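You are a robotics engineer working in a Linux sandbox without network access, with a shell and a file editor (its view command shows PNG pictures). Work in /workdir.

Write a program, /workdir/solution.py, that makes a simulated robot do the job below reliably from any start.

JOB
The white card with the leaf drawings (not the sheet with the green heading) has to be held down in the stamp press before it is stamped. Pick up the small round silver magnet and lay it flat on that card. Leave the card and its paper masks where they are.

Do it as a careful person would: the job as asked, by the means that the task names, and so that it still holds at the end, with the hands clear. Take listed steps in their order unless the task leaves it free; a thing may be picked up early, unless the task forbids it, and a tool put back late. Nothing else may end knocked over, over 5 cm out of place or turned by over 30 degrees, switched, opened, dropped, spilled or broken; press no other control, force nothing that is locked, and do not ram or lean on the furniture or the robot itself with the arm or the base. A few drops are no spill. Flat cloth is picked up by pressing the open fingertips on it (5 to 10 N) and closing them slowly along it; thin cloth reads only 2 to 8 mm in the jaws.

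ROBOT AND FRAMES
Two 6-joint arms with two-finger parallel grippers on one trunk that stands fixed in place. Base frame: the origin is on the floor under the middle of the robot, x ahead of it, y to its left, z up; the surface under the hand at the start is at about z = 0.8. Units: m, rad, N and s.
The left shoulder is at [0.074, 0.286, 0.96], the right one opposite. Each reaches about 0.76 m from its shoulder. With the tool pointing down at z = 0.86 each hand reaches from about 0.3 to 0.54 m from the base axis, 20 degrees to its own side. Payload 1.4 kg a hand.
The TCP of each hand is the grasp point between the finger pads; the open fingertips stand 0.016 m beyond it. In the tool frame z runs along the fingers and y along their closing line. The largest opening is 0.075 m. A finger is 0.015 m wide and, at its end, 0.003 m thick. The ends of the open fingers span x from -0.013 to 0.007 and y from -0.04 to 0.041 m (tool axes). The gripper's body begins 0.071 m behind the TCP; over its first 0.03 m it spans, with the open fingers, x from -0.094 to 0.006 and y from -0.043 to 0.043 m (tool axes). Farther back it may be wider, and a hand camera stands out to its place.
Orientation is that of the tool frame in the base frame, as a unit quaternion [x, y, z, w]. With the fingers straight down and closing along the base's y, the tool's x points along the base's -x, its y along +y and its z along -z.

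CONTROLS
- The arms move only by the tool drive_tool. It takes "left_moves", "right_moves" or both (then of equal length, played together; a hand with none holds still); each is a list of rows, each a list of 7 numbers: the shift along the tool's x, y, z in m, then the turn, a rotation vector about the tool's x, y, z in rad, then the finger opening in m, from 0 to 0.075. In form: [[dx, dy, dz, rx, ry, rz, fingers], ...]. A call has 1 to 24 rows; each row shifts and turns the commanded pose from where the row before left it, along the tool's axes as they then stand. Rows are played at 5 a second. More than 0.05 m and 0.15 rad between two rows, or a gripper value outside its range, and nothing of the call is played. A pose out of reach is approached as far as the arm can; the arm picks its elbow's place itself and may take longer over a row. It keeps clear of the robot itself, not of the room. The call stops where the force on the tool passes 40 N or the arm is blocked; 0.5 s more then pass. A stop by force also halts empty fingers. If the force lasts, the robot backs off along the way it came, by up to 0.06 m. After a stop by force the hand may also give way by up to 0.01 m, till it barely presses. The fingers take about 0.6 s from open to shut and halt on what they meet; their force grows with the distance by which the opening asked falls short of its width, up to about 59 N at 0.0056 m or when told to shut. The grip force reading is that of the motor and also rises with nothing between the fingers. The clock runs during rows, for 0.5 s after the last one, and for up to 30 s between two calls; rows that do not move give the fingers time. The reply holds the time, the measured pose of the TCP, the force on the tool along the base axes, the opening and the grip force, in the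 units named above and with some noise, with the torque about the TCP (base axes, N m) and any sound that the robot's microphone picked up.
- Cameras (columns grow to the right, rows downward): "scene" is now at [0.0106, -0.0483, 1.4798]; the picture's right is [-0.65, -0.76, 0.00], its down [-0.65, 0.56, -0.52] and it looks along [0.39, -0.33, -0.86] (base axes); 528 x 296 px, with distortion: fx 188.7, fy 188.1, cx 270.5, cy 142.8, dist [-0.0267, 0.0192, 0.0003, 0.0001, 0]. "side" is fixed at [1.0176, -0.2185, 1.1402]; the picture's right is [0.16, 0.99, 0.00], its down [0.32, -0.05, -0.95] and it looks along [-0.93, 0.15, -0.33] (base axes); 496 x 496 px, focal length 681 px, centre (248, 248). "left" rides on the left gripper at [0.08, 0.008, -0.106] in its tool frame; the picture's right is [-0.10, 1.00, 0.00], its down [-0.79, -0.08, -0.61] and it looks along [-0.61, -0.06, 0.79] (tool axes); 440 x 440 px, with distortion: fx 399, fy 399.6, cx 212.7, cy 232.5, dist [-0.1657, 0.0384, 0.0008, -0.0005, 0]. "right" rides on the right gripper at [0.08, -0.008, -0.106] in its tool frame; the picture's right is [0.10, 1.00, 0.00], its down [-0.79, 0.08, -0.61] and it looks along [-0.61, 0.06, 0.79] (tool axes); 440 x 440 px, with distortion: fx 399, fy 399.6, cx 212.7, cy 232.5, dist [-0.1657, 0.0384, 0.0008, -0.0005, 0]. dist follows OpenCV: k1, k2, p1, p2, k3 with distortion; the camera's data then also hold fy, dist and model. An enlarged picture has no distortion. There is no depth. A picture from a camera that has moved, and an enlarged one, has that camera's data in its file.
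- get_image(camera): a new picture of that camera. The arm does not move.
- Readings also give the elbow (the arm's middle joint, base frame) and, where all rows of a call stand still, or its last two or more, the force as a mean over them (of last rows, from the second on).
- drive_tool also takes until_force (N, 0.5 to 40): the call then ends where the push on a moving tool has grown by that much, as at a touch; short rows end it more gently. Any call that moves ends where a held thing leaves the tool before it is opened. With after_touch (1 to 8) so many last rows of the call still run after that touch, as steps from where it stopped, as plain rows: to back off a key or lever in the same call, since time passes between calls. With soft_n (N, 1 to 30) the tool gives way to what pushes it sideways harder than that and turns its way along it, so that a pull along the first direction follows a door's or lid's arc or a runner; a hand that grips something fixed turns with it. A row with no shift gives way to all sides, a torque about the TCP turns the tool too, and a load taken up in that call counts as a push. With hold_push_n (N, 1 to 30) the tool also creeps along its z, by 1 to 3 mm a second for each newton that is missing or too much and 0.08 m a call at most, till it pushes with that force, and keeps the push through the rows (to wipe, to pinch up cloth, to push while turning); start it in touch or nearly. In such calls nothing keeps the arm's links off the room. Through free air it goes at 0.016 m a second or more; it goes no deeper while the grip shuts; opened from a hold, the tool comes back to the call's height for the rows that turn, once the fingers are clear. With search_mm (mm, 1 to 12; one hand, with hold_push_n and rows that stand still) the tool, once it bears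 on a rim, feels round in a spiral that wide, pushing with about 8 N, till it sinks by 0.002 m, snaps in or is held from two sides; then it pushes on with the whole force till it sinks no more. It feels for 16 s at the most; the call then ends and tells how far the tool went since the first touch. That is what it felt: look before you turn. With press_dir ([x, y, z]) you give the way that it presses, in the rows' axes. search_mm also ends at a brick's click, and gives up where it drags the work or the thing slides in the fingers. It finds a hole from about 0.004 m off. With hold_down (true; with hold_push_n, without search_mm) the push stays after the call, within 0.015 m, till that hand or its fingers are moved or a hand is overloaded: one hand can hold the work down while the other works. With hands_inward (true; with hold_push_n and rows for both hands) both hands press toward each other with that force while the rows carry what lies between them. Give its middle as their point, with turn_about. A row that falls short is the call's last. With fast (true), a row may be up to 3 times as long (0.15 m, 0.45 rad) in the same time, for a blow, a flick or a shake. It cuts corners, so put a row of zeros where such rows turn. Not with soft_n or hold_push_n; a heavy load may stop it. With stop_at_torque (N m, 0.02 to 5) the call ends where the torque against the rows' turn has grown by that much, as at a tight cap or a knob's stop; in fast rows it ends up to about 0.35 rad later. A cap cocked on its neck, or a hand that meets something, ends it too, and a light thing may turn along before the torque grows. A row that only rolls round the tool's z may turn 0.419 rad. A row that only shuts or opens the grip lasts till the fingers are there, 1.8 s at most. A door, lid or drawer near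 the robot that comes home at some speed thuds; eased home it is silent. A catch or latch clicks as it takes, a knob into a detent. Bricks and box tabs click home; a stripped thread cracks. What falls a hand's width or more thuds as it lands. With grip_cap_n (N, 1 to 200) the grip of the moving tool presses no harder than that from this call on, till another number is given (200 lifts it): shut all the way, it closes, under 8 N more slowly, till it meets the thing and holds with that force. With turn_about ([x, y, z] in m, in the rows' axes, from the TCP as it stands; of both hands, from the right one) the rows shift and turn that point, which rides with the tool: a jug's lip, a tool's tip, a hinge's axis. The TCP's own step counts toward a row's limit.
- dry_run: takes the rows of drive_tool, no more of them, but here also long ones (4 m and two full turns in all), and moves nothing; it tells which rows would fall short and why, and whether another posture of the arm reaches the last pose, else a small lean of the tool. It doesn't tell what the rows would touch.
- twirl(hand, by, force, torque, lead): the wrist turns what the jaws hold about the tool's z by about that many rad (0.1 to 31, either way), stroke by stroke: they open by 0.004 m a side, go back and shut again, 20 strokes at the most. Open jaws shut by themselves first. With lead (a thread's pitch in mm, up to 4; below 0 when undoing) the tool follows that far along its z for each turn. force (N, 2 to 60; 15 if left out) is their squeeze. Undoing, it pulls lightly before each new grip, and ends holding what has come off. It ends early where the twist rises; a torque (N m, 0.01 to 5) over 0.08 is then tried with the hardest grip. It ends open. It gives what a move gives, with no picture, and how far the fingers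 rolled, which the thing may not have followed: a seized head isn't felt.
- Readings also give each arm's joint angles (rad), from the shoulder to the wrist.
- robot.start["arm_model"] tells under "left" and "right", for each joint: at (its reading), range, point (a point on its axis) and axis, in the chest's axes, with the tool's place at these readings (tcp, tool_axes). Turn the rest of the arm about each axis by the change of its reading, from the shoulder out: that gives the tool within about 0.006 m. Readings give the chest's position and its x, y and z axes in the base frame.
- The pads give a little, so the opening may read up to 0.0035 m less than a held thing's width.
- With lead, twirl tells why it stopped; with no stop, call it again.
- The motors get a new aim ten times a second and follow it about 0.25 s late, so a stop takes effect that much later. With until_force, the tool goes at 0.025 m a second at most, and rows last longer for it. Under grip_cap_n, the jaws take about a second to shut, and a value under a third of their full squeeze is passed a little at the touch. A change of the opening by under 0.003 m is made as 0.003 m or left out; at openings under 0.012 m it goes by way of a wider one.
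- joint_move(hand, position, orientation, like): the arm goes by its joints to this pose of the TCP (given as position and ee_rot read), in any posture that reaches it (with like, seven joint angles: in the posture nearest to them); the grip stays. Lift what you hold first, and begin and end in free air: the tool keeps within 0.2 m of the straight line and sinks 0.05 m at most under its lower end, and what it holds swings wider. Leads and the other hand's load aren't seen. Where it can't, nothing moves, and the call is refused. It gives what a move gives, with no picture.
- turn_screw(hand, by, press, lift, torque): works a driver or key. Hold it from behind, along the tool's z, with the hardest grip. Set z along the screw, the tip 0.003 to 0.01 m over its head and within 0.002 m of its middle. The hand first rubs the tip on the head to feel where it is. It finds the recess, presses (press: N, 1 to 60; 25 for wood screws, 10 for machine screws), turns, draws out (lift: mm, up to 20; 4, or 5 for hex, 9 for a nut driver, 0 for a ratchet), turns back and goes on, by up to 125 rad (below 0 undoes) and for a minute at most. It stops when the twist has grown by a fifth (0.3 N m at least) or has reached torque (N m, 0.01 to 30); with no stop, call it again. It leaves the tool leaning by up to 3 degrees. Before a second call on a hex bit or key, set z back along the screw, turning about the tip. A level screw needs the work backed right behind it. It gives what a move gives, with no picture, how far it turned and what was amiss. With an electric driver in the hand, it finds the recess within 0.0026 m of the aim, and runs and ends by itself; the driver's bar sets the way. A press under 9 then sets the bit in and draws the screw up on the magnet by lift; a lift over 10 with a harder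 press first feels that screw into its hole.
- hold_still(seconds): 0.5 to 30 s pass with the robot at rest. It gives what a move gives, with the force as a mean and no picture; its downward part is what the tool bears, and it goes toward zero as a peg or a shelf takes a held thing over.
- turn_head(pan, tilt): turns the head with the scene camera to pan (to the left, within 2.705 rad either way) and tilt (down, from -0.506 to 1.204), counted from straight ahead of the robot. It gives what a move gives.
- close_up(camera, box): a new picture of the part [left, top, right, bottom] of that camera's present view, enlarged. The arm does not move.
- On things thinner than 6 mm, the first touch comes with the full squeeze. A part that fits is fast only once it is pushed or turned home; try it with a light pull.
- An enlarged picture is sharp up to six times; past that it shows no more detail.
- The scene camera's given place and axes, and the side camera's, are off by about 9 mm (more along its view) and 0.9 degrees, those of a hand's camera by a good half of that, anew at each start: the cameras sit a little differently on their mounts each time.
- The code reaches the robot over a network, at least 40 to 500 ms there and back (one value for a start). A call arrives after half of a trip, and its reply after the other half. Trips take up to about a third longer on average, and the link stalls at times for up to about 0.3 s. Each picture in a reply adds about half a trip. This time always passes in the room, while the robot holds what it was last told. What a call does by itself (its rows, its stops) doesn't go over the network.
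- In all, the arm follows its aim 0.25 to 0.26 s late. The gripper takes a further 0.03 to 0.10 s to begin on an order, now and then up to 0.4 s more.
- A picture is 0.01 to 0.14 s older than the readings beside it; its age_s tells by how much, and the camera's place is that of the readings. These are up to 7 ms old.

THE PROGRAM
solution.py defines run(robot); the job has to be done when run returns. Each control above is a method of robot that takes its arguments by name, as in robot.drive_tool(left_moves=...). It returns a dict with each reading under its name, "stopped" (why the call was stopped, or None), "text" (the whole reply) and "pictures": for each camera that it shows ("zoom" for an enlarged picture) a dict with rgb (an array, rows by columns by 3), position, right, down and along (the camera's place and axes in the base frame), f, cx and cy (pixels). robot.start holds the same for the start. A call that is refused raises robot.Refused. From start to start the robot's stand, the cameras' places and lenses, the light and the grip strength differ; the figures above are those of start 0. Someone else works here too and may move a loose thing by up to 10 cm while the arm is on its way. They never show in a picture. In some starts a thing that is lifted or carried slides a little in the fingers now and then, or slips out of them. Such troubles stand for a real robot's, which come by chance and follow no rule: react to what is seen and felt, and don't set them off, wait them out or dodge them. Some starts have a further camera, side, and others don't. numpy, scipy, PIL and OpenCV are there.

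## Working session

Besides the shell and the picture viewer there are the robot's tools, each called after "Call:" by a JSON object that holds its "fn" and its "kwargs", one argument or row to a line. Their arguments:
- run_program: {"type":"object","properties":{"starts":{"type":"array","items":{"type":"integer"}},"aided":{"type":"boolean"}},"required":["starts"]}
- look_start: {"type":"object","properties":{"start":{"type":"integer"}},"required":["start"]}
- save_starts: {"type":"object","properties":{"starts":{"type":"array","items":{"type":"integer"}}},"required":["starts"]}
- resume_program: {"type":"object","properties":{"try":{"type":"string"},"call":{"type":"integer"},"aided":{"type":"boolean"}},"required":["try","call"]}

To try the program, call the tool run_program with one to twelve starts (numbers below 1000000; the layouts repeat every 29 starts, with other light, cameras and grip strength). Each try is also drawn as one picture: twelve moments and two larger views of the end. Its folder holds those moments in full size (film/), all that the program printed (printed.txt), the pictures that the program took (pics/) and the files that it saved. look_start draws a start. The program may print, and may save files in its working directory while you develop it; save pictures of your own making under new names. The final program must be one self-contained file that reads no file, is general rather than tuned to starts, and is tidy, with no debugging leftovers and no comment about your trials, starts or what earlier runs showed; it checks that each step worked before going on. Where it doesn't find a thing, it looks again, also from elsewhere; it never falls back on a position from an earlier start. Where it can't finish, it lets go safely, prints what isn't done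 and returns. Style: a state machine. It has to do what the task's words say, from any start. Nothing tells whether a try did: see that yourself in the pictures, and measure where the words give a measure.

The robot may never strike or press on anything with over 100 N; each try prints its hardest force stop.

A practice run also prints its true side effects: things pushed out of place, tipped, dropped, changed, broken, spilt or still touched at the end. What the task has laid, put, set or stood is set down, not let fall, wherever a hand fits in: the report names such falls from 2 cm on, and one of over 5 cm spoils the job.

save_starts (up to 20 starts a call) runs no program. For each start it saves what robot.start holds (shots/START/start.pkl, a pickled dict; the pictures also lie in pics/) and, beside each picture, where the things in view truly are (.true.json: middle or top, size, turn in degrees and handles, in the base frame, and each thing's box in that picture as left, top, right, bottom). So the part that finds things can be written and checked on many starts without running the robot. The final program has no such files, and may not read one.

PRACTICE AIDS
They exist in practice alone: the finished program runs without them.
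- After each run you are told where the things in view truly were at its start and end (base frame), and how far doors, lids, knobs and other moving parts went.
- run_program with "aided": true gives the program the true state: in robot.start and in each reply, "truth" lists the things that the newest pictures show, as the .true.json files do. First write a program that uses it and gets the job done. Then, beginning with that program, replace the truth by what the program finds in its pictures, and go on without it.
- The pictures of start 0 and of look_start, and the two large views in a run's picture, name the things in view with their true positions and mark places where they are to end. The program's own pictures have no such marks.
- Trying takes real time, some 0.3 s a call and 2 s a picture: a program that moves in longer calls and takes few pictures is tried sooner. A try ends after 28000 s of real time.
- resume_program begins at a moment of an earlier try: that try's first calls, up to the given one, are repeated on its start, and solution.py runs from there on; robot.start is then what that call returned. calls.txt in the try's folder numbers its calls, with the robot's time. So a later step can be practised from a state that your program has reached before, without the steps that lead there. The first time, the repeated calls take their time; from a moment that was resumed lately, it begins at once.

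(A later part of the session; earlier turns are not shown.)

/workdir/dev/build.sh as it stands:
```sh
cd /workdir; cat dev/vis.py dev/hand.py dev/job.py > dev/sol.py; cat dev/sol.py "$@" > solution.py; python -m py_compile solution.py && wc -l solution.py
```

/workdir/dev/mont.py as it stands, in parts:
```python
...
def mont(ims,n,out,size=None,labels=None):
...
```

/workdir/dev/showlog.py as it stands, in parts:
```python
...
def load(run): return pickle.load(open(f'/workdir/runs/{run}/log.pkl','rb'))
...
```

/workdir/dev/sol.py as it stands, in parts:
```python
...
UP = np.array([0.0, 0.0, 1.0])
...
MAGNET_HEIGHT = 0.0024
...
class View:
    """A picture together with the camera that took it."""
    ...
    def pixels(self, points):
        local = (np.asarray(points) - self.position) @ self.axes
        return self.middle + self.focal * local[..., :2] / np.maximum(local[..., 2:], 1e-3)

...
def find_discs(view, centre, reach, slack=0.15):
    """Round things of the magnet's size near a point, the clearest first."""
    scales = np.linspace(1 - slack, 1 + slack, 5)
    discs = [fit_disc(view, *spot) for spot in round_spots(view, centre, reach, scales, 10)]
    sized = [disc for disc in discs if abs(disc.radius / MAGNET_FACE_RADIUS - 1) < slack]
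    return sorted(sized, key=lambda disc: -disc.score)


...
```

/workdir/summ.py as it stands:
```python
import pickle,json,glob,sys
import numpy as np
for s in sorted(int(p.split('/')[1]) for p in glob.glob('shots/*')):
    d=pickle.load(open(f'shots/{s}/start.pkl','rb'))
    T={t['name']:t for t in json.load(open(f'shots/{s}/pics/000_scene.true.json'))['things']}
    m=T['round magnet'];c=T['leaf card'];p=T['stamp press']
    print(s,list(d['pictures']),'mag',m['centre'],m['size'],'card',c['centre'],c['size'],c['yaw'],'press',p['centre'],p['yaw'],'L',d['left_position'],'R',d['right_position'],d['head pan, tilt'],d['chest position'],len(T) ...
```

```bash
cd /workdir && cat dev/job.py && cat dev/dbg.py && ls dev runs | head -120
```

```text
def find_magnet(view, centre, reach):
    """The middle of the magnet's top as a hand camera sees it, its distance told by its size."""
    discs = find_discs(view, centre, reach, slack=0.22)
    if not discs or discs[0].score < 0.62:
        return None
    return view.position + (discs[0].centre - view.position) * MAGNET_FACE_RADIUS / discs[0].radius


def find_spot(view, card, wish):
    """The bare place on the card with room for magnet and fingers that lies nearest to the wish."""
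    points, room, _ = bare_room(view, card)
    merit = np.minimum(room, 0.020) - 0.08 * np.linalg.norm(points - wish, axis=-1)
    best = np.unravel_index(merit.argmax(), merit.shape)
    return points[best] if room[best] > MAGNET_RADIUS + 0.003 else None


def lies_on_paper(view, magnet):
    """Whether there is white paper all round the magnet."""
    ring = magnet + 0.015 * spokes_at(np.linspace(0, 2 * np.pi, 60))[:, None]
    colours = view.sample(ring)[0][:, 0]
    return np.mean((colours.min(axis=1) > 110) & (colours.min(axis=1) > 0.72 * colours.max(axis=1))) > 0.85


class Job:
    """The state machine: each state is a method that returns the next one, or None at the end."""

    def __init__(self, robot):
        self.robot, self.head = robot, Camera(robot, "scene")
        self.hands = [Hand(robot, "left"), Hand(robot, "right")]
        self.hand = self.hands[0]
        self.card = self.spot = self.magnet = self.tilt = None
        self.ground = TABLE_Z
        self.empty_places = []
        self.trouble = "the magnet does not lie on the card"

    def clear_view(self):
        for hand in self.hands:
            hand.rise_to(self.ground + CARRY_HEIGHT)
            hand.opening = PARK_OPENING
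            hand.park()
        return self.seek_card

    def seek_card(self):
        for pan in (0.0, 0.5, -0.5):
            self.robot.turn_head(pan=pan, tilt=0.95)
            self.overview = view = self.head.close_up(UP, 0.64)
            self.card = find_card(view, view.slide(view.position + view.axes[:, 2], CARD_Z), 0.45)
            if self.card:
                view = self.head.close_up((self.card.centre - view.position) @ view.axes, 0.22)
                self.spot = find_spot(view, self.card, self.card.centre)
                if self.spot is not None:
                    return self.seek_magnet
        self.trouble = "the leaf card was not found"
        return None

    def seek_magnet(self):
        near = self.card.centre if self.magnet is None else self.magnet
        tiles = [np.array([x, y, TABLE_Z + MAGNET_HEIGHT]) for x in (0.38, 0.58) for y in (-0.28, 0.0, 0.28)]
        found = []
        for tile in sorted(tiles, key=lambda tile: np.linalg.norm(tile - near)):
            view = self.head.close_up((tile - self.overview.position) @ self.overview.axes, 0.22)
            found += find_discs(view, tile, 0.19)
        self.magnet = max(found, key=lambda disc: disc.score).centre
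        return self.choose_hand

    def choose_hand(self):
        def farthest(hand):
            return max(self.magnet, self.spot, key=lambda point: np.linalg.norm(point - hand.shoulder))

        self.hand = min(self.hands, key=lambda hand: np.linalg.norm(farthest(hand) - hand.shoulder))
        self.tilt = min(self.hand.tilt_for(farthest(self.hand)), TILT_RANGE[1])
        return self.calibrate if self.hand.tip_in_camera is None else self.approach

    def calibrate(self):
        for heading in (0.2, 0.8, -0.1, 0.5):
            if self.hand.calibrate():
                return self.approach
            self.hand.park(heading)
        self.trouble = "the fingertips were not seen"
        return None

    def approach(self):
        hand = self.hand
        hand.opening = PICK_OPENING
        over = at_height(self.magnet - 0.02 * hand.outward(self.magnet), self.ground + 0.05)
        hand.move(over, hand.axes_for(over, self.tilt), 0.03)
        view = hand.look(wide=True)
        magnet = find_magnet(view, self.magnet, 0.13)
        if magnet is None:
            return self.clear_view
        moved, self.magnet = np.linalg.norm(magnet - self.magnet), magnet
        self.tilt = max(hand.tilt_for(magnet), hand.tilt_for(self.spot))
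        if self.tilt == np.inf:
            return self.clear_view
        return self.approach if moved > 0.04 else self.descend

    def descend(self):
        hand = self.hand
        hand.move(self.magnet + 0.008 * UP, hand.axes_for(self.magnet, self.tilt), 0.005)
        magnet = find_magnet(hand.look(wide=False), self.magnet, 0.03)
        if magnet is None:
            return self.approach
        self.magnet = magnet
        return self.straddle

    def straddle(self):
        hand = self.hand
        hand.rise_to(self.magnet[2] + 0.007)
        if not hand.touch_down(self.magnet - MAGNET_HEIGHT * UP):
            return self.approach
        view = hand.look(wide=False)
        magnet = find_magnet(view, hand.tip + MAGNET_HEIGHT * UP, 0.025)
        if magnet is None:
            return self.approach
        self.magnet = view.slide(magnet, hand.tip[2] + MAGNET_HEIGHT)
        miss = at_height(self.magnet - hand.tip, 0.0)
        between = abs(miss @ hand.outward(magnet)) < 0.0022 and np.linalg.norm(miss) < 0.0045
        return self.grasp if between else self.straddle

    def grasp(self):
        hand = self.hand
        self.ground = hand.tip[2]
        hand.set_jaws(0.0)
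        if hand.holds():
            hand.rise_to(self.ground + CARRY_HEIGHT)
        return self.carry if hand.holds() else self.recover

    def carry(self):
        hand = self.hand
        hand.move(at_height(self.spot, hand.aim[2]), hand.axes_for(self.spot, self.tilt), 0.01)
        return self.set_down if hand.holds() else self.recover

    def set_down(self):
        hand = self.hand
        z = self.ground + CARD_Z - TABLE_Z
        card = Card(at_height(self.card.centre, z), self.card.axes)
        spot = find_spot(hand.look(wide=True), card, at_height(self.spot, z))
        if spot is None:
            self.trouble = "no spot"
            return None
        hand.move(spot + 0.012 * UP, hand.axes_for(spot, self.tilt), 0.005)
        hand.touch_down(spot)
        return self.release if hand.holds() else self.recover

    def release(self):
        hand = self.hand
        self.magnet = hand.tip + MAGNET_HEIGHT * UP
        hand.set_jaws(RELEASE_OPENING)
        hand.rise_to(hand.tip[2] + CARRY_HEIGHT)
        return self.inspect

    def inspect(self):
        view = self.hand.look(wide=True)
        magnet = find_magnet(view, self.magnet, 0.04)
        if magnet is None or not lies_on_paper(view, magnet):
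            self.trouble = "inspection failed"
            return None
        self.trouble = None
        return None

    def recover(self):
        hand = self.hand
        if hand.holds():
            hand.rise_to(self.ground + CARRY_HEIGHT)
            return self.carry
        hand.rise_to(self.ground + CARRY_HEIGHT)
        return self.clear_view

    def finish(self):
        hand = self.hand
        if hand.holds():
            hand.touch_down(hand.landing(self.ground))
            hand.set_jaws(RELEASE_OPENING)
        hand.rise_to(self.ground + 0.04)
        hand.park()


def run(robot):
    job = Job(robot)
    state = job.clear_view
    for _ in range(40):
        try:
            state = state()
        except (Halted, robot.Refused):
            state = job.recover
        if state is None:
            break
    job.finish()
    print(f"Not done: {job.trouble}." if job.trouble else "The magnet lies flat on the leaf card.")


# ---- development wrapper ----
import pickle,time,traceback
np.set_printoptions(precision=4,suppress=True,linewidth=160)
CALL_LIMIT=500
OUT=open('out.txt','w')
def pr(*a): print(*a,file=OUT,flush=True)
class Rec:
    def __init__(s,robot):
        s.n=0;s._r=robot;s.start=robot.start;s.Refused=robot.Refused;s.log=[('start',{},robot.start)]
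    def __getattr__(s,n):
        f=getattr(s._r,n)
        def g(**k):
            s.n+=1
            if s.n>CALL_LIMIT: raise SystemExit('call limit')
            r=f(**k);s.log.append((n,k,r))
            if r.get('stopped') or 'sound' in r['text'] or 'heard' in r['text']: pr('   !!',len(s.log)-1,r.get('stopped'),[l for l in r['text'].split('\n') if 'sound' in l or 'heard' in l])
            if n in('close_up','get_image'):
                tr=[t for t in r.get('truth',[]) if t['name']=='round magnet']
                pr('   pic',len(s.log)-1,k['camera'],(tr[0]['centre'],tr[0]['tilt']) if tr else '')
            return r
        return g
    def save(s):
        pickle.dump(s.log,open('log.pkl','wb'))
def mm(v): return None if v is None else (np.asarray(v)*1000).round(1).tolist()
def _wrap_state(name):
    f=getattr(Job,name)
    def g(self,*a,**k):
        h=self.hand
        pr('STATE',name,'call',len(self.robot.log),h.side,'tip',mm(h.tip),'aimz',mm(h.aim[2]),'gap',mm(h.gap),'tilt',None if self.tilt is None else round(np.degrees(self.tilt)))
        try: return f(self,*a,**k)
        except Exception as e:
            pr('   EXC',repr(e));raise
    setattr(Job,name,g)
for _n,_f in list(vars(Job).items()):
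    if callable(_f) and not _n.startswith('_'): _wrap_state(_n)
def _wrap(name,show,cls=None):
    f=getattr(cls,name) if cls else globals()[name]
    def g(*a,**k):
        r=f(*a,**k);s=show(r,*a,**k)
        if s is not None: pr('   ',name,s)
        return r
    if cls: setattr(cls,name,g)
    else: globals()[name]=g
_wrap('find_discs',lambda r,*a,**k:[(mm(d.centre),mm(d.radius),round(float(d.score),2)) for d in r[:2]])
_wrap('find_magnet',lambda r,*a,**k:str(mm(r)))
_wrap('find_spot',lambda r,*a,**k:str(mm(r)))
_wrap('find_tip',lambda r,*a,**k:str(mm(r)))
_wrap('lies_on_paper',lambda r,*a,**k:str(r))
_wrap('find_card',lambda r,*a,**k:str(r and mm(r.centre)))
_wrap('find_lean',lambda r,*a,**k:str(None if r is None else np.degrees(Rotation.from_matrix(r).as_rotvec()).round(2)))
_wrap('swing',lambda r,h,pivot,axis,way,d,*a,**k:'%s %.1f -> %s lag %.1f f %.1f'%('z' if way[2]>.5 else 'side' if axis[2]>.5 else 'out',d*1000,mm(h.tip),(h.tip[2]-h.aim[2])*1000,h.support),Hand)
_wrap('look',lambda r,h,*a,**k:'tip %s'%mm(h.tip),Hand)
_wrap('set_jaws',lambda r,h,*a,**k:'gap %s tip %s'%(mm(h.gap),mm(h.tip)),Hand)
_run=run
def run(robot):
    robot=Rec(robot)
    try: _run(robot)
    except Exception: pr(traceback.format_exc());raise
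    finally: robot.save()
dev:
build.sh
dbg.py
exp1.py
exp2.py
exp3.py
exp4.py
exp5.py
exp6.py
exp7.py
grips.py
hand.py
hand_old.py
job.py
kin.py
mkset.py
mont.py
rec.py
set.pkl
showlog.py
slip.py
sol.py
summ.py
t1.py
t10.py
t2.py
t3.py
t4.py
t5.py
t6.py
t7.py
t8.py
t9.py
tr.py
vis.py

runs:
002_start2
003_start0
003_start1
003_start2
003_start4
004_start0
004_start2
005_start5
005_start6
005_start7
006_start5
006_start7
007_start20
007_start21
007_start22
007_start23
008_start24
008_start25
008_start26
008_start27
008_start28
008_start29
008_start30
008_start31
008_start32
008_start33
008_start34
008_start35
009_start20
009_start26
009_start28
010_start20
010_start21
010_start24
010_start29
010_start33
011_start21
011_start24
011_start25
011_start34
```

```bash
cd /workdir && bash dev/build.sh && grep -n truth solution.py; cat dev/mkset.py; cat dev/showlog.py; cat dev/summ.py; ls keep24 | head -100
```

```text
620 solution.py
import sys,glob,re,pickle,json,os
sys.path.insert(0,'/workdir/dev')
import numpy as np
from PIL import Image
from sol import *
from showlog import load
out=[]
for d in sorted(glob.glob('/workdir/runs/0*')):
    run=d.split('/')[-1]
    if int(run[:3])<7 or not os.path.exists(d+'/log.pkl') or not os.path.exists(d+'/out.txt'): continue
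    log=load(run);tips={};lean={'left':np.eye(3),'right':np.eye(3)};state=None
    for l in open(d+'/out.txt'):
        w=l.split()
        if not w: continue
        if w[0]=='STATE': state=w[1]
        elif w[0]=='pic':
            i,cam=int(w[1]),w[2];rest=l.split(cam)[1].strip();truth=eval(rest) if rest else None
            if i>=len(log): break
            if cam=='scene': out.append(dict(run=run,i=i,cam=cam,state=state,pic=log[i][2]['pictures']['zoom'],truth=truth))
        elif w[0]=='find_tip' and w[1]!='None': tips[cam]=np.array(eval(l.split('find_tip')[1]))/1000
        elif w[0]=='find_lean' and w[1]!='None': lean[cam]=turn(np.radians([float(x) for x in l.split('[')[1].split(']')[0].split()]))
        elif w[0]=='look':
            tip=np.array(eval(l.split('tip')[1]))/1000
            p=dict(log[i][2]['pictures']['zoom']);v=View(p);ax=lean[cam]@v.axes
            p.update(right=ax[:,0],down=ax[:,1],along=ax[:,2],position=tip-ax@tips[cam])
            gap=[e[2][cam+'_finger_gap'] for e in log[:i] if cam+'_finger_gap' in e[2]][-1]
            out.append(dict(run=run,i=i,cam=cam,state=state,pic=p,truth=truth,tip=tip,gap=gap,wide=v.focal<700))
pickle.dump(out,open('/workdir/dev/set.pkl','wb'));print(len(out),sum(o['cam']!='scene' for o in out))
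import sys,pickle
sys.path.insert(0,'/workdir/dev')
from mont import mont
def load(run): return pickle.load(open(f'/workdir/runs/{run}/log.pkl','rb'))
def pics(log): return [(i,k.get('camera'),list(r['pictures'].values())[0]) for i,(n,k,r) in enumerate(log) if n in('close_up','get_image')]
if __name__=='__main__':
    ims=[];lab=[]
    for run in sys.argv[1].split(','):
        P=pics(load(run))
        if len(sys.argv)<3: print([(i,c) for i,c,p in P]);continue
        sel=eval(sys.argv[2])
        for i,c,p in P:
            if i in sel: ims.append(p['rgb']);lab.append(f'{run} {i}')
    if ims: mont(ims,int(sys.argv[3]),'/tmp/m.png',size=int(sys.argv[4]),labels=lab)
import sys,glob,re
sys.path.insert(0,'/workdir/dev')
from showlog import load
import numpy as np
for d in sorted(glob.glob(f'/workdir/runs/{sys.argv[1]}_*'),key=lambda s:int(s.split('start')[1])):
    t=open(d+'/out.txt').read()
    st=re.findall(r'STATE (\w+)',t)
    print(d.split('/')[-1],re.findall(r'STATE \w+ call \d+ (\w)',t)[-1],' '.join(s[:6] for s in st[5:]),'|',[l.strip()[:90] for l in t.split('\n') if '!!' in l or 'EXC' in l])
000_left.json
000_left.png
000_right.json
000_right.png
000_scene.json
000_scene.png
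000_side.json
000_side.png
005_zoom.json
005_zoom.png
006_zoom.json
006_zoom.png
007_zoom.json
007_zoom.png
008_zoom.json
008_zoom.png
009_zoom.json
009_zoom.png
010_zoom.json
010_zoom.png
012_zoom.json
012_zoom.png
013_zoom.json
013_zoom.png
014_zoom.json
014_zoom.png
017_zoom.json
017_zoom.png
019_zoom.json
019_zoom.png
039_zoom.json
039_zoom.png
050_zoom.json
050_zoom.png
051_zoom.json
051_zoom.png
052_zoom.json
052_zoom.png
053_zoom.json
053_zoom.png
054_zoom.json
054_zoom.png
055_zoom.json
055_zoom.png
057_zoom.json
057_zoom.png
058_zoom.json
058_zoom.png
059_zoom.json
059_zoom.png
062_zoom.json
062_zoom.png
067_zoom.json
067_zoom.png
068_zoom.json
068_zoom.png
069_zoom.json
069_zoom.png
070_zoom.json
070_zoom.png
071_zoom.json
071_zoom.png
072_zoom.json
072_zoom.png
074_zoom.json
074_zoom.png
075_zoom.json
075_zoom.png
078_zoom.json
078_zoom.png
083_zoom.json
083_zoom.png
084_zoom.json
084_zoom.png
085_zoom.json
085_zoom.png
086_zoom.json
086_zoom.png
087_zoom.json
087_zoom.png
088_zoom.json
088_zoom.png
090_zoom.json
090_zoom.png
091_zoom.json
091_zoom.png
094_zoom.json
094_zoom.png
099_zoom.json
099_zoom.png
1901_zoom.json
1901_zoom.png
1902_zoom.json
1902_zoom.png
1903_zoom.json
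1903_zoom.png
1905_zoom.json
1905_zoom.png
1909_zoom.json
1909_zoom.png
```

Call:
{"fn": "run_program", "kwargs": {
  "starts": [21]
}}

```text
start 21: the program ran to its end; ended at 336 s after 216 calls; force stops 0; side effects: none; picture: runs/012_start21/film.png
truly, at the start (base frame, m): round magnet middle [0.55, 0.05, 0.803], turned -90.0 degrees; leaf card middle [0.43, -0.065, 0.809], turned -90.0 degrees; big acorn mask middle [0.376, -0.041, 0.808], turned -90.0 degrees; round acorn mask middle [0.409, -0.071, 0.808], turned -90.0 degrees; slim acorn mask middle [0.399, -0.052, 0.808], turned -90.0 degrees; beech leaf mask middle [0.429, -0.094, 0.809], turned -90.0 degrees; stamp press middle [0.43, -0.072, 0.808], turned -90.0 degrees; clear press lid middle [0.43, -0.232, 0.811], turned to 180.6 degrees (shut 0.0, open 180.0); birch leaf mask middle [0.443, -0.055, 0.809], turned -90.0 degrees; maple leaf mask middle [0.474, -0.086, 0.809], turned -90.0 degrees; tweezers leg middle [0.573, -0.261, 0.807], turned to -0.0 degrees (shut 0.0, open 4.0); scrap dish middle [0.525, -0.415, 0.815], turned -90.0 degrees; rust card base middle [0.565, 0.325, 0.8], turned -93.0 degrees; woodgrain stamp middle [0.62, -0.318, 0.804], turned -87.0 degrees; bone folder middle [0.576, 0.412, 0.803], turned -2.0 degrees; black craft mat middle [0.713, -0.063, 0.801], turned -90.0 degrees
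truly, at the end (base frame, m): round magnet middle [0.39, -0.106, 0.809], turned -111.0 degrees; leaf card middle [0.431, -0.061, 0.809], turned -91.0 degrees; clear press lid middle [0.431, -0.229, 0.811], turned to 180.6 degrees (shut 0.0, open 180.0); scrap dish middle [0.525, -0.415, 0.815], turned -90.0 degrees; rust card base middle [0.565, 0.325, 0.8], turned -93.0 degrees; bone folder middle [0.576, 0.412, 0.803], turned -2.0 degrees; scoring board middle [0.58, 0.505, 0.805], turned -90.0 degrees; bent tweezers middle [0.577, -0.267, 0.81], turned 6.0 degrees; white card offcut middle [0.525, 0.625, 0.8], turned -111.0 degrees; tweezers leg middle [0.573, -0.261, 0.807], turned to -0.0 degrees (shut 0.0, open 4.0); woodgrain stamp middle [0.62, -0.318, 0.804], turned -87.0 degrees; beech leaf mask middle [0.43, -0.09, 0.809], turned -91.0 degrees; brown card offcut middle [0.55, 0.665, 0.8], turned -76.0 degrees; round acorn mask middle [0.41, -0.066, 0.808], turned -91.0 degrees; stamp press middle [0.431, -0.07, 0.808], turned -90.0 degrees; maple leaf mask middle [0.475, -0.082, 0.809], turned -91.0 degrees
truly, parts that move: clear press lid turns from 0 (shut) to 180 (open) degrees: 180.6 at the start, 180.6 to 180.6 on the way, 180.6 at the end; tweezers leg turns from 0 (shut) to 4 (open) degrees: -0 at the start, -0 to -0 on the way, -0 at the end
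Not done: inspection failed.
```

View /workdir/runs/012_start21/film.png

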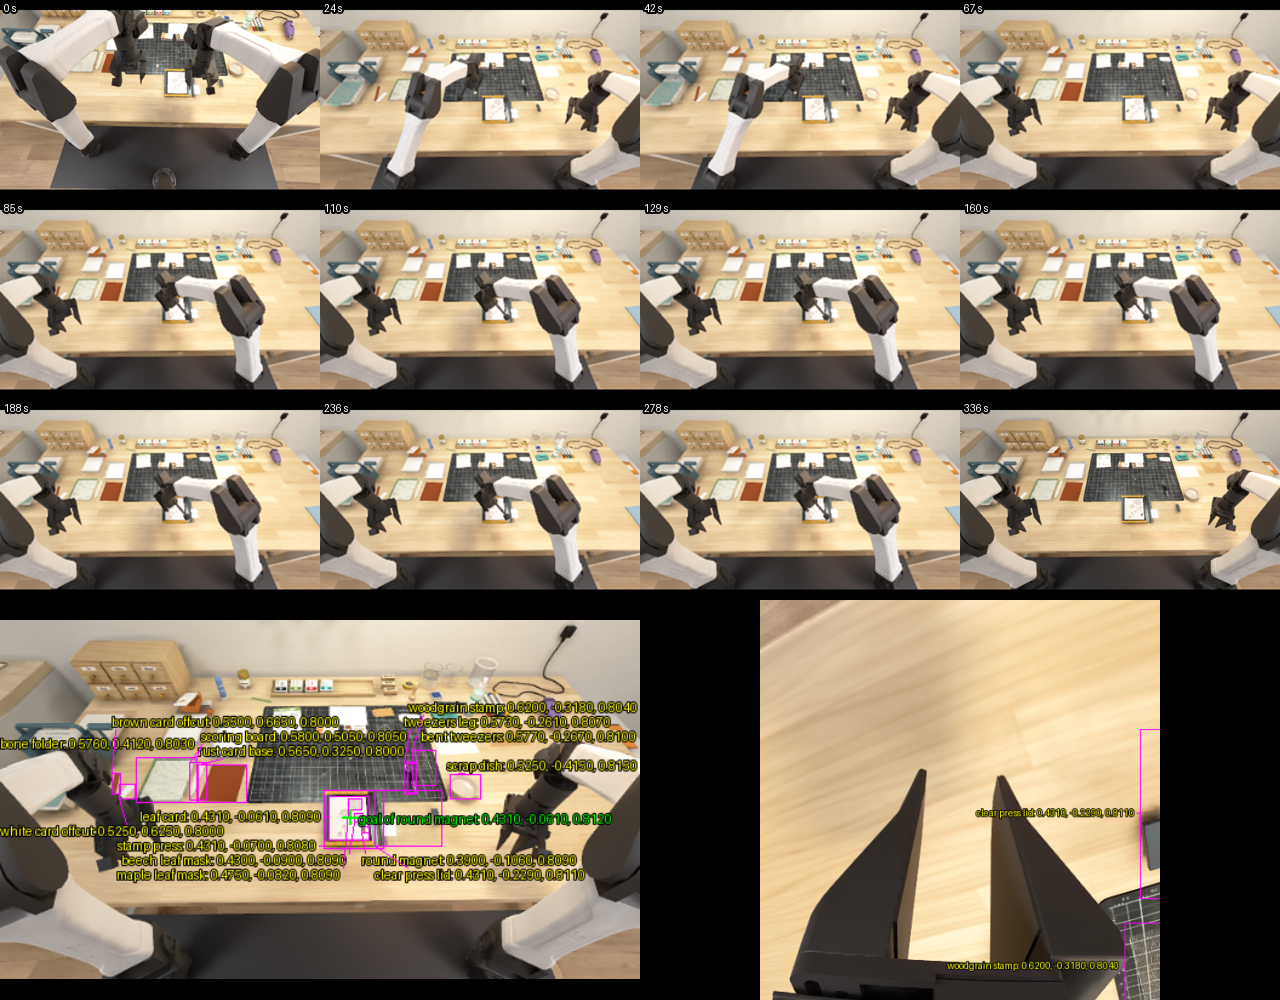

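```bash
cd /workdir && ls runs/012_start21 runs/012_start21/pics | head -150 | tr '\n' ' '; echo; cut -c1-160 runs/012_start21/calls.txt | grep -n -v '^$' | awk 'NR<=12'; grep -n close_up runs/012_start21/calls.txt | cut -c1-120
```

```text
runs/012_start21: calls.txt film film.png pics printed.txt solution.py  runs/012_start21/pics: 000_left.json 000_left.png 000_right.json 000_right.png 000_scene.json 000_scene.png 000_side.json 000_side.png 005_zoom.json 005_zoom.png 006_zoom.json 006_zoom.png 007_zoom.json 007_zoom.png 008_zoom.json 008_zoom.png 009_zoom.json 009_zoom.png 011_zoom.json 011_zoom.png 012_zoom.json 012_zoom.png 013_zoom.json 013_zoom.png 014_zoom.json 014_zoom.png 017_zoom.json 017_zoom.png 019_zoom.json 019_zoom.png 039_zoom.json 039_zoom.png 047_zoom.json 047_zoom.png 054_zoom.json 054_zoom.png 055_zoom.json 055_zoom.png 056_zoom.json 056_zoom.png 057_zoom.json 057_zoom.png 058_zoom.json 058_zoom.png 059_zoom.json 059_zoom.png 061_zoom.json 061_zoom.png 062_zoom.json 062_zoom.png 063_zoom.json 063_zoom.png 066_zoom.json 066_zoom.png 068_zoom.json 068_zoom.png 087_zoom.json 087_zoom.png 105_zoom.json 105_zoom.png 126_zoom.json 126_zoom.png 142_zoom.json 142_zoom.png 163_zoom.json 163_zoom.png 179_zoom.json 179_zoom.png 195_zoom.json 195_zoom.png 214_zoom.json 214_zoom.png 228_zoom.json 228_zoom.png 234_zoom.json 234_zoom.png 252_zoom.json 252_zoom.png 
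1:1 2.7 s drive_tool
2:2 5.5 s drive_tool
3:3 6.9 s turn_head
4:4 7.2 s close_up
5:5 8.0 s close_up
6:6 8.4 s close_up
7:7 9.4 s close_up
8:8 10.5 s close_up
9:9 11.5 s close_up
10:10 12.4 s close_up
11:11 13.3 s close_up
12:12 14.1 s close_up
4:4 7.2 s close_up
5:5 8.0 s close_up
6:6 8.4 s close_up
7:7 9.4 s close_up
8:8 10.5 s close_up
9:9 11.5 s close_up
10:10 12.4 s close_up
11:11 13.3 s close_up
12:12 14.1 s close_up
14:14 18.8 s close_up
16:16 22.4 s close_up
32:32 45.9 s close_up
38:38 59.6 s close_up
43:43 68.8 s close_up
44:44 69.5 s close_up
45:45 69.9 s close_up
46:46 70.8 s close_up
47:47 71.6 s close_up
48:48 72.4 s close_up
49:49 73.4 s close_up
50:50 74.2 s close_up
51:51 75.3 s close_up
53:53 79.8 s close_up
55:55 83.1 s close_up
70:70 105.5 s close_up
85:85 128.5 s close_up
102:102 154.2 s close_up
116:116 175.5 s close_up
134:134 202.8 s close_up
148:148 224.2 s close_up
163:163 247.2 s close_up
180:180 272.8 s close_up
193:193 292.8 s close_up
198:198 303.7 s close_up
214:214 329.9 s close_up
```

```bash
cd /workdir && cat dev/mont.py && python -c "
import sys;sys.path.insert(0,'dev')
from mont import mont
from PIL import Image
import numpy as np
n=[39,47,55,66,68,87,105,126,195,228,234,252]
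mont([np.array(Image.open('runs/012_start21/pics/%03d_zoom.png'%i).convert('RGB')) for i in n],4,'/tmp/m.png',size=330,labels=[str(i) for i in n])"
```

```text
import sys
from PIL import Image,ImageDraw
import numpy as np
def mont(ims,n,out,size=None,labels=None):
    ims=[Image.open(i).convert('RGB') if isinstance(i,str) else Image.fromarray(np.asarray(i)).convert('RGB') for i in ims]
    if size: ims=[i.resize((size,int(i.height*size/i.width))) for i in ims]
    w=max(i.width for i in ims);h=max(i.height for i in ims)
    m=Image.new('RGB',(w*n,h*((len(ims)+n-1)//n)))
    for k,i in enumerate(ims):
        if labels: ImageDraw.Draw(i).text((3,3),str(labels[k]),fill=(0,255,0))
        m.paste(i,((k%n)*w,(k//n)*h))
    m.save(out)
if __name__=='__main__': mont(sys.argv[2:],int(sys.argv[1]),'/tmp/m.png')
```

View /tmp/m.png

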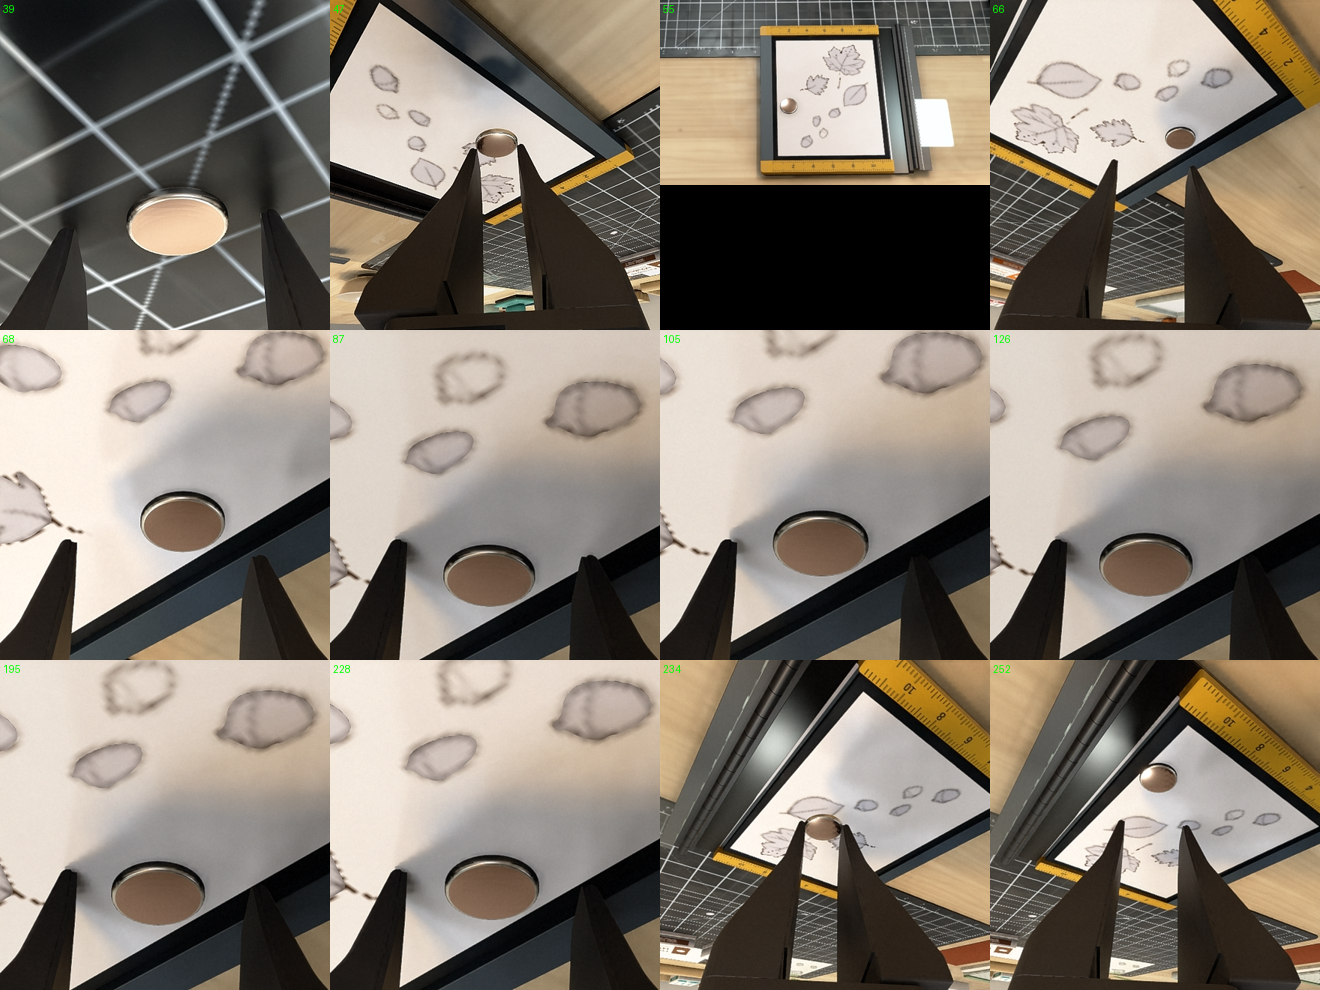

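```bash
cd /workdir && nproc && python -c "
import pickle,collections
import numpy as np
S=pickle.load(open('dev/set.pkl','rb'))
c=collections.Counter()
for k,o in enumerate(S):
    if o['cam']=='scene' or not o['truth']: continue
    p,t=o['truth']
    c[(o['run'],tuple(np.round(p,3)),t if not isinstance(t,list) else tuple(t),o['state'],o['wide'])]+=1
for k,v in c.items():
    if k[1][0]!=0.55 and k[3] not in('set_down',): print(k,v)
" | cut -c1-150 | sed 's/np.float64//g' | head -120; grep -n "STATE\|pic\|look\|find_" runs/010_start24/out.txt | sed -n 40,110p | cut -c1-200
```

```text
2
('007_start20', ((0.395), (-0.027), (0.809)), 1, 'inspect', True) 1
('007_start21', ((0.408), (-0.027), (0.81)), 1, 'inspect', True) 1
('007_start22', ((0.412), (-0.032), (0.81)), 1, 'inspect', True) 1
('007_start23', ((0.416), (-0.034), (0.81)), 1, 'inspect', True) 1
('008_start24', ((0.415), (-0.035), (0.81)), 1, 'inspect', True) 1
('008_start25', ((0.419), (-0.032), (0.81)), 0, 'inspect', True) 1
('008_start26', ((0.42), (-0.035), (0.81)), 1, 'approach', True) 1
('008_start26', ((0.42), (-0.035), (0.81)), 1, 'descend', False) 1
('008_start26', ((0.42), (-0.035), (0.81)), 1, 'straddle', False) 2
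('008_start26', ((0.375), (-0.094), (0.809)), 1, 'inspect', True) 1
('008_start27', ((0.4), (-0.028), (0.809)), 1, 'inspect', True) 1
('008_start28', ((0.415), (-0.029), (0.81)), 1, 'approach', True) 1
('008_start28', ((0.415), (-0.029), (0.81)), 1, 'descend', False) 1
('008_start28', ((0.415), (-0.029), (0.81)), 1, 'straddle', False) 2
('008_start28', ((0.388), (-0.101), (0.809)), 1, 'inspect', True) 1
('008_start29', ((0.414), (-0.133), (0.81)), 1, 'inspect', True) 1
('008_start30', ((0.421), (0.019), (0.81)), 1, 'approach', True) 1
('008_start30', ((0.421), (0.019), (0.81)), 1, 'descend', False) 1
('008_start30', ((0.421), (0.019), (0.81)), 1, 'straddle', False) 2
('008_start30', ((0.386), (-0.058), (0.809)), 1, 'inspect', True) 1
('008_start31', ((0.414), (-0.031), (0.81)), 1, 'inspect', True) 1
('008_start32', ((0.412), (-0.135), (0.81)), 1, 'inspect', True) 1
('008_start33', ((0.4), (0.019), (0.809)), 1, 'inspect', True) 1
('008_start34', ((0.47), (0.038), (0.801)), 180, 'approach', True) 1
('008_start34', ((0.449), (0.112), (0.801)), 180, 'descend', False) 2
('008_start34', ((0.449), (0.112), (0.801)), 180, 'approach', True) 2
('008_start34', ((0.449), (0.112), (0.801)), 180, 'straddle', False) 2
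('008_start34', ((0.423), (-0.035), (0.81)), 179, 'inspect', True) 1
('008_start35', ((0.426), (-0.132), (0.81)), 1, 'approach', True) 1
('008_start35', ((0.426), (-0.132), (0.81)), 1, 'descend', False) 1
('008_start35', ((0.426), (-0.132), (0.81)), 1, 'straddle', False) 2
('008_start35', ((0.416), (-0.173), (0.81)), 3, 'approach', True) 1
('008_start35', ((0.416), (-0.173), (0.81)), 3, 'descend', False) 1
('008_start35', ((0.416), (-0.173), (0.81)), 3, 'straddle', False) 2
('008_start35', ((0.423), (-0.167), (0.81)), 2, 'approach', True) 1
('008_start35', ((0.423), (-0.167), (0.81)), 2, 'descend', False) 1
('008_start35', ((0.423), (-0.167), (0.81)), 2, 'straddle', False) 1
('009_start20', ((0.399), (-0.019), (0.831)), 2, 'carry', True) 1
('009_start26', ((0.418), (-0.016), (0.839)), 1, 'carry', True) 1
('009_start28', ((0.424), (-0.007), (0.835)), 2, 'carry', True) 1
('010_start20', ((0.396), (-0.017), (0.834)), 2, 'carry', True) 1
('010_start20', ((0.395), (-0.03), (0.809)), 1, 'carry', False) 1
('010_start20', ((0.395), (-0.03), (0.809)), 1, 'straddle', False) 16
('010_start20', ((0.398), (-0.03), (0.809)), 1, 'straddle', False) 3
('010_start21', ((0.42), (-0.016), (0.834)), 1, 'carry', True) 1
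('010_start21', ((0.414), (-0.023), (0.81)), 1, 'carry', False) 1
('010_start21', ((0.414), (-0.023), (0.81)), 1, 'straddle', False) 7
('010_start21', ((0.414), (-0.024), (0.81)), 1, 'straddle', False) 15
('010_start21', ((0.414), (-0.025), (0.81)), 1, 'straddle', False) 1
('010_start29', ((0.42), (-0.131), (0.837)), 0, 'carry', True) 1
('010_start29', ((0.413), (-0.136), (0.81)), 1, 'carry', False) 1
('010_start29', ((0.413), (-0.136), (0.81)), 1, 'straddle', False) 5
('010_start29', ((0.412), (-0.136), (0.81)), 1, 'straddle', False) 6
('010_start29', ((0.415), (-0.136), (0.81)), 1, 'straddle', False) 18
('010_start33', ((0.398), (0.021), (0.834)), 1, 'carry', True) 1
('010_start33', ((0.403), (0.017), (0.81)), 1, 'carry', False) 1
('010_start33', ((0.403), (0.017), (0.81)), 1, 'straddle', False) 9
('010_start33', ((0.403), (0.013), (0.81)), 1, 'straddle', False) 9
('010_start33', ((0.404), (0.012), (0.81)), 1, 'straddle', False) 5
('011_start21', ((0.524), (0.192), (0.835)), 1, 'grasp', False) 1
('011_start21', ((0.547), (0.069), (0.842)), 2, 'grasp', False) 1
('011_start21', ((0.548), (0.067), (0.803)), 0, 'approach', True) 1
('011_start21', ((0.548), (0.067), (0.803)), 0, 'descend', False) 1
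('011_start21', ((0.548), (0.067), (0.803)), 0, 'straddle', False) 1
('011_start21', ((0.525), (0.192), (0.832)), 1, 'grasp', False) 1
('011_start21', ((0.549), (0.067), (0.843)), 1, 'grasp', False) 1
('011_start21', ((0.549), (0.066), (0.803)), 0, 'approach', True) 1
('011_start21', ((0.549), (0.066), (0.803)), 0, 'descend', False) 1
('011_start21', ((0.549), (0.066), (0.803)), 0, 'straddle', False) 1
('011_start21', ((0.525), (0.19), (0.835)), 2, 'grasp', False) 1
('011_start21', ((0.548), (0.066), (0.844)), 3, 'grasp', False) 1
('011_start21', ((0.547), (0.066), (0.803)), 0, 'approach', True) 1
('011_start21', ((0.547), (0.066), (0.803)), 0, 'descend', False) 1
('011_start21', ((0.547), (0.066), (0.803)), 0, 'straddle', False) 1
('011_start21', ((0.523), (0.188), (0.833)), 1, 'grasp', False) 1
('011_start21', ((0.532), (0.116), (0.803)), 0, 'approach', True) 1
('011_start21', ((0.532), (0.116), (0.803)), 0, 'descend', False) 1
('011_start21', ((0.532), (0.116), (0.803)), 0, 'straddle', False) 1
('011_start21', ((0.524), (0.191), (0.83)), 1, 'grasp', False) 1
('011_start21', ((0.548), (0.069), (0.841)), 1, 'grasp', False) 1
('011_start21', ((0.548), (0.068), (0.803)), 0, 'approach', True) 1
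('011_start21', ((0.548), (0.068), (0.803)), 0, 'descend', False) 1
('011_start21', ((0.548), (0.068), (0.803)), 0, 'straddle', False) 1
('011_start21', ((0.522), (0.192), (0.836)), 0, 'grasp', False) 1
('011_start24', ((0.561), (0.048), (0.803)), 0, 'approach', True) 1
('011_start24', ((0.561), (0.048), (0.803)), 0, 'descend', False) 1
('011_start24', ((0.561), (0.048), (0.803)), 0, 'straddle', False) 1
('011_start24', ((0.527), (0.186), (0.833)), 1, 'grasp', False) 1
('011_start24', ((0.533), (0.173), (0.803)), 0, 'approach', True) 1
('011_start24', ((0.533), (0.173), (0.803)), 0, 'descend', False) 1
('011_start24', ((0.533), (0.173), (0.803)), 0, 'straddle', False) 1
('011_start24', ((0.528), (0.186), (0.832)), 0, 'grasp', False) 1
('011_start24', ((0.552), (0.063), (0.842)), 1, 'grasp', False) 1
('011_start24', ((0.554), (0.057), (0.803)), 0, 'approach', True) 1
('011_start24', ((0.554), (0.057), (0.803)), 0, 'descend', False) 1
('011_start24', ((0.554), (0.057), (0.803)), 0, 'straddle', False) 1
('011_start24', ((0.539), (0.123), (0.803)), 0, 'approach', True) 1
('011_start24', ((0.539), (0.123), (0.803)), 0, 'descend', False) 1
('011_start24', ((0.539), (0.123), (0.803)), 0, 'straddle', False) 1
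('011_start24', ((0.54), (0.14), (0.803)), 0, 'approach', True) 1
('011_start24', ((0.54), (0.14), (0.803)), 0, 'descend', False) 1
('011_start24', ((0.54), (0.14), (0.803)), 0, 'straddle', False) 1
('011_start24', ((0.529), (0.186), (0.834)), 0, 'grasp', False) 1
('011_start24', ((0.551), (0.062), (0.843)), 0, 'grasp', False) 1
('011_start24', ((0.552), (0.059), (0.803)), 0, 'approach', True) 1
('011_start24', ((0.552), (0.059), (0.803)), 0, 'descend', False) 1
('011_start24', ((0.552), (0.059), (0.803)), 0, 'straddle', False) 1
('011_start24', ((0.526), (0.185), (0.835)), 1, 'grasp', False) 1
('011_start24', ((0.549), (0.058), (0.842)), 2, 'grasp', False) 1
('011_start25', ((0.525), (0.194), (0.837)), 0, 'grasp', False) 1
('011_start25', ((0.551), (0.071), (0.803)), 0, 'approach', True) 1
('011_start25', ((0.551), (0.071), (0.803)), 0, 'descend', False) 1
('011_start25', ((0.551), (0.071), (0.803)), 0, 'straddle', False) 1
('011_start25', ((0.525), (0.192), (0.833)), 1, 'grasp', False) 1
('011_start25', ((0.549), (0.072), (0.841)), 0, 'grasp', False) 1
('011_start25', ((0.552), (0.07), (0.803)), 0, 'approach', True) 1
('011_start25', ((0.552), (0.07), (0.803)), 0, 'descend', False) 1
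('011_start25', ((0.552), (0.07), (0.803)), 0, 'straddle', False) 1
('011_start25', ((0.524), (0.192), (0.836)), 1, 'grasp', False) 1
('011_start25', ((0.549), (0.072), (0.844)), 0, 'grasp', False) 1
55:STATE grasp call 33 left tip [552.4, 51.4, 802.5] aimz 787.1 gap 33.8 tilt 26
59:STATE carry call 36 left tip [558.6, 48.8, 828.3] aimz 839.6 gap 17.9 tilt 26
62:STATE recover call 37 left tip [451.0, -17.8, 831.9] aimz 831.9 gap 0.0 tilt 26
63:STATE clear_view call 37 left tip [451.0, -17.8, 831.9] aimz 831.9 gap 0.0 tilt 26
64:STATE seek_card call 39 left tip [277.9, 418.3, 891.1] aimz 891.0 gap 65.0 tilt 26
65:   pic 40 scene ([0.466, -0.006, 0.813], 15)
66:    find_card [430.3, -71.7, 809.0]
67:   pic 41 scene ([0.466, -0.006, 0.813], 15)
68:    find_spot [415.3, -39.7, 809.0]
69:STATE seek_magnet call 42 left tip [277.9, 418.3, 891.1] aimz 891.0 gap 65.0 tilt 26
70:   pic 42 scene ([0.466, -0.006, 0.813], 15)
71:    find_discs [([473.9, -13.9, 803.4], 8.5, 0.72)]
72:   pic 43 scene ([0.466, -0.006, 0.813], 15)
73:    find_discs [([474.0, -13.8, 803.4], 8.4, 0.68), ([347.3, -125.1, 803.4], 9.6, 0.39)]
74:   pic 44 scene ([0.466, -0.006, 0.813], 15)
75:    find_discs [([530.2, 201.4, 803.4], 7.6, 0.47)]
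76:   pic 45 scene ([0.466, -0.006, 0.813], 15)
77:    find_discs [([483.9, 294.4, 803.4], 8.1, 0.13), ([481.9, 284.1, 803.4], 9.5, 0.12)]
78:   pic 46 scene ([0.466, -0.006, 0.813], 15)
79:    find_discs [([613.3, -355.3, 803.4], 7.5, 0.51), ([638.0, -294.0, 803.4], 8.7, 0.33)]
80:   pic 47 scene ([0.466, -0.006, 0.813], 15)
81:    find_discs [([347.2, -125.3, 803.4], 9.3, 0.41), ([418.0, -188.9, 803.4], 8.8, 0.37)]
82:STATE choose_hand call 48 left tip [277.9, 418.3, 891.1] aimz 891.0 gap 65.0 tilt 26
83:STATE calibrate call 48 right tip [276.6, -419.8, 890.3] aimz 891.0 gap 65.0 tilt 25
84:   pic 48 right ([0.466, -0.006, 0.813], 15)
85:    find_tip [-1.9, -14.7, 131.0]
86:STATE approach call 49 right tip [276.6, -419.8, 890.3] aimz 891.0 gap 65.0 tilt 25
87:   pic 50 right ([0.466, -0.006, 0.813], 15)
88:    find_lean [ 1.   -2.99  0.  ]
89:    look tip [456.3, -25.9, 853.0]
90:    find_discs [([505.3, 73.3, 803.4], 7.1, 0.47), ([518.7, 98.2, 803.4], 7.1, 0.47)]
91:    find_magnet None
92:STATE clear_view call 51 right tip [456.3, -25.9, 853.0] aimz 852.5 gap 33.8 tilt 25
93:STATE seek_card call 53 right tip [276.8, -418.9, 891.1] aimz 891.0 gap 65.0 tilt 25
94:   pic 54 scene ([0.466, -0.006, 0.813], 15)
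95:    find_card [430.3, -71.7, 809.0]
96:   pic 55 scene ([0.466, -0.006, 0.813], 15)
97:    find_spot [415.3, -39.7, 809.0]
98:STATE seek_magnet call 56 right tip [276.8, -418.9, 891.1] aimz 891.0 gap 65.0 tilt 25
99:   pic 56 scene ([0.466, -0.006, 0.813], 15)
100:    find_discs [([474.0, -13.8, 803.4], 8.4, 0.69), ([347.6, -125.3, 803.4], 9.5, 0.42)]
101:   pic 57 scene ([0.466, -0.006, 0.813], 15)
102:    find_discs [([473.9, -13.9, 803.4], 8.5, 0.72), ([527.1, 36.0, 803.4], 7.6, 0.32)]
103:   pic 58 scene ([0.466, -0.006, 0.813], 15)
104:    find_discs [([347.4, -125.6, 803.4], 9.1, 0.42), ([418.7, -189.5, 803.4], 8.2, 0.38)]
105:   pic 59 scene ([0.466, -0.006, 0.813], 15)
106:    find_discs [([703.8, -179.7, 803.4], 7.6, 0.5), ([638.0, -294.1, 803.4], 8.7, 0.33)]
107:   pic 60 scene ([0.466, -0.006, 0.813], 15)
108:    find_discs [([483.8, 293.8, 803.4], 8.3, 0.17), ([477.8, 185.5, 803.4], 7.8, 0.14)]
109:   pic 61 scene ([0.466, -0.006, 0.813], 15)
110:    find_discs [([530.2, 201.4, 803.4], 7.5, 0.5)]
111:STATE choose_hand call 62 right tip [276.8, -418.9, 891.1] aimz 891.0 gap 65.0 tilt 25
112:STATE approach call 62 right tip [276.8, -418.9, 891.1] aimz 891.0 gap 65.0 tilt 25
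113:   pic 63 right ([0.466, -0.006, 0.813], 15)
114:    find_lean [ 1.   -2.89  0.  ]
115:    look tip [455.7, -27.4, 853.3]
116:    find_discs [([505.7, 73.7, 803.4], 7.3, 0.52), ([518.4, 98.5, 803.4], 7.5, 0.45)]
117:    find_magnet None
118:STATE clear_view call 64 right tip [455.7, -27.4, 853.3] aimz 852.5 gap 33.8 tilt 25
119:STATE seek_card call 66 right tip [275.7, -419.1, 890.5] aimz 891.0 gap 65.0 tilt 25
120:   pic 67 scene ([0.466, -0.006, 0.813], 15)
121:    find_card [430.3, -71.7, 809.0]
122:   pic 68 scene ([0.466, -0.006, 0.813], 15)
123:    find_spot [415.3, -39.7, 809.0]
124:STATE seek_magnet call 69 right tip [275.7, -419.1, 890.5] aimz 891.0 gap 65.0 tilt 25
125:   pic 69 scene ([0.466, -0.006, 0.813], 15)
126:    find_discs [([474.0, -13.8, 803.4], 8.4, 0.72), ([348.0, -125.7, 803.4], 8.9, 0.44)]
127:   pic 70 scene ([0.466, -0.006, 0.813], 15)
128:    find_discs [([474.0, -13.9, 803.4], 8.4, 0.69)]
129:   pic 71 scene ([0.466, -0.006, 0.813], 15)
130:    find_discs [([418.1, -188.9, 803.4], 8.8, 0.38), ([348.0, -126.0, 803.4], 8.6, 0.38)]
```

```bash
cd /workdir && cat > dev/v1.py <<'EOF'
import sys,pickle;sys.path.insert(0,'/workdir/dev')
from sol import *
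from mont import mont
S=pickle.load(open('dev/set.pkl','rb'))
ims=[];lab=[];seen=set()
for k,o in enumerate(S):
    if o['cam']=='scene' or o['state']!='straddle' or not o['truth']: continue
    key=(o['run'],round(o['truth'][0][2],2))
    if key in seen: continue
    seen.add(key)
    v=View(o['pic']);d=find_discs(v,o['tip']+MAGNET_HEIGHT*UP,0.025,0.22)
    if not d: print(k,'none');continue
    d=d[0];p=v.pixels(d.centre).astype(int)
    print(k,o['run'],o['truth'],round(d.radius*1000,2),round(d.score,2))
    im=np.pad(v.rgb,((100,100),(100,100),(0,0)))[p[1]+35:p[1]+155,p[0]+15:p[0]+185]
    ims.append(im);lab.append(f'{k} {d.radius*1000:.2f}')
mont(ims[-30:],5,'/tmp/m.png',size=300,labels=lab[-30:])
EOF
python dev/v1.py
```

```text
9 007_start20 ([0.55, 0.05, 0.803], 0) 7.6 0.88
22 007_start21 ([0.55, 0.05, 0.803], 0) 7.45 0.88
35 007_start22 ([0.55, 0.05, 0.803], 0) 7.44 0.86
52 007_start23 ([0.55, 0.05, 0.803], 0) 7.33 0.83
68 008_start24 ([0.55, 0.05, 0.803], 0) 8.79 0.88
81 008_start25 ([0.55, 0.05, 0.803], 0) 8.79 0.93
94 008_start26 ([0.55, 0.05, 0.803], 0) 8.89 0.84
106 008_start26 ([0.42, -0.035, 0.81], 1) 8.94 0.92
120 008_start27 ([0.55, 0.05, 0.803], 0) 8.81 0.89
133 008_start28 ([0.55, 0.05, 0.803], 0) 8.83 0.96
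145 008_start28 ([0.415, -0.029, 0.81], 1) 9.11 1.0
159 008_start29 ([0.55, -0.05, 0.803], 0) 8.88 0.86
172 008_start30 ([0.55, 0.1, 0.803], 0) 8.85 0.98
184 008_start30 ([0.421, 0.019, 0.81], 1) 9.02 0.94
198 008_start31 ([0.55, 0.05, 0.803], 0) 8.82 0.91
211 008_start32 ([0.55, -0.05, 0.803], 0) 9.0 0.92
225 008_start33 ([0.55, 0.1, 0.803], 0) 8.82 0.97
238 008_start34 ([0.55, 0.05, 0.803], 0) 8.82 0.9
274 008_start35 ([0.55, -0.05, 0.803], 0) 8.95 0.82
286 008_start35 ([0.426, -0.132, 0.81], 1) 8.94 0.96
321 009_start20 ([0.55, 0.05, 0.803], 0) 8.87 0.98
333 009_start26 ([0.55, 0.05, 0.803], 0) 8.89 0.84
345 009_start28 ([0.55, 0.05, 0.803], 0) 8.82 0.92
357 010_start20 ([0.55, 0.05, 0.803], 0) 8.83 0.94
361 010_start20 ([0.395, -0.03, 0.809], 1) 8.39 1.0
390 010_start21 ([0.55, 0.05, 0.803], 0) 8.78 1.0
393 010_start21 ([0.414, -0.023, 0.81], 1) 9.0 1.0
426 010_start29 ([0.55, -0.05, 0.803], 0) 8.88 0.85
429 010_start29 ([0.413, -0.136, 0.81], 1) 8.94 0.95
468 010_start33 ([0.55, 0.1, 0.803], 0) 8.84 0.94
471 010_start33 ([0.403, 0.017, 0.81], 1) 8.94 1.0
504 011_start21 ([0.55, 0.05, 0.803], 0) 8.78 0.97
548 011_start24 ([0.55, 0.05, 0.803], 0) 8.8 0.88
616 011_start25 ([0.55, 0.05, 0.803], 0) 8.8 0.92
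662 011_start34 ([0.55, 0.05, 0.803], 0) 8.82 0.88
```

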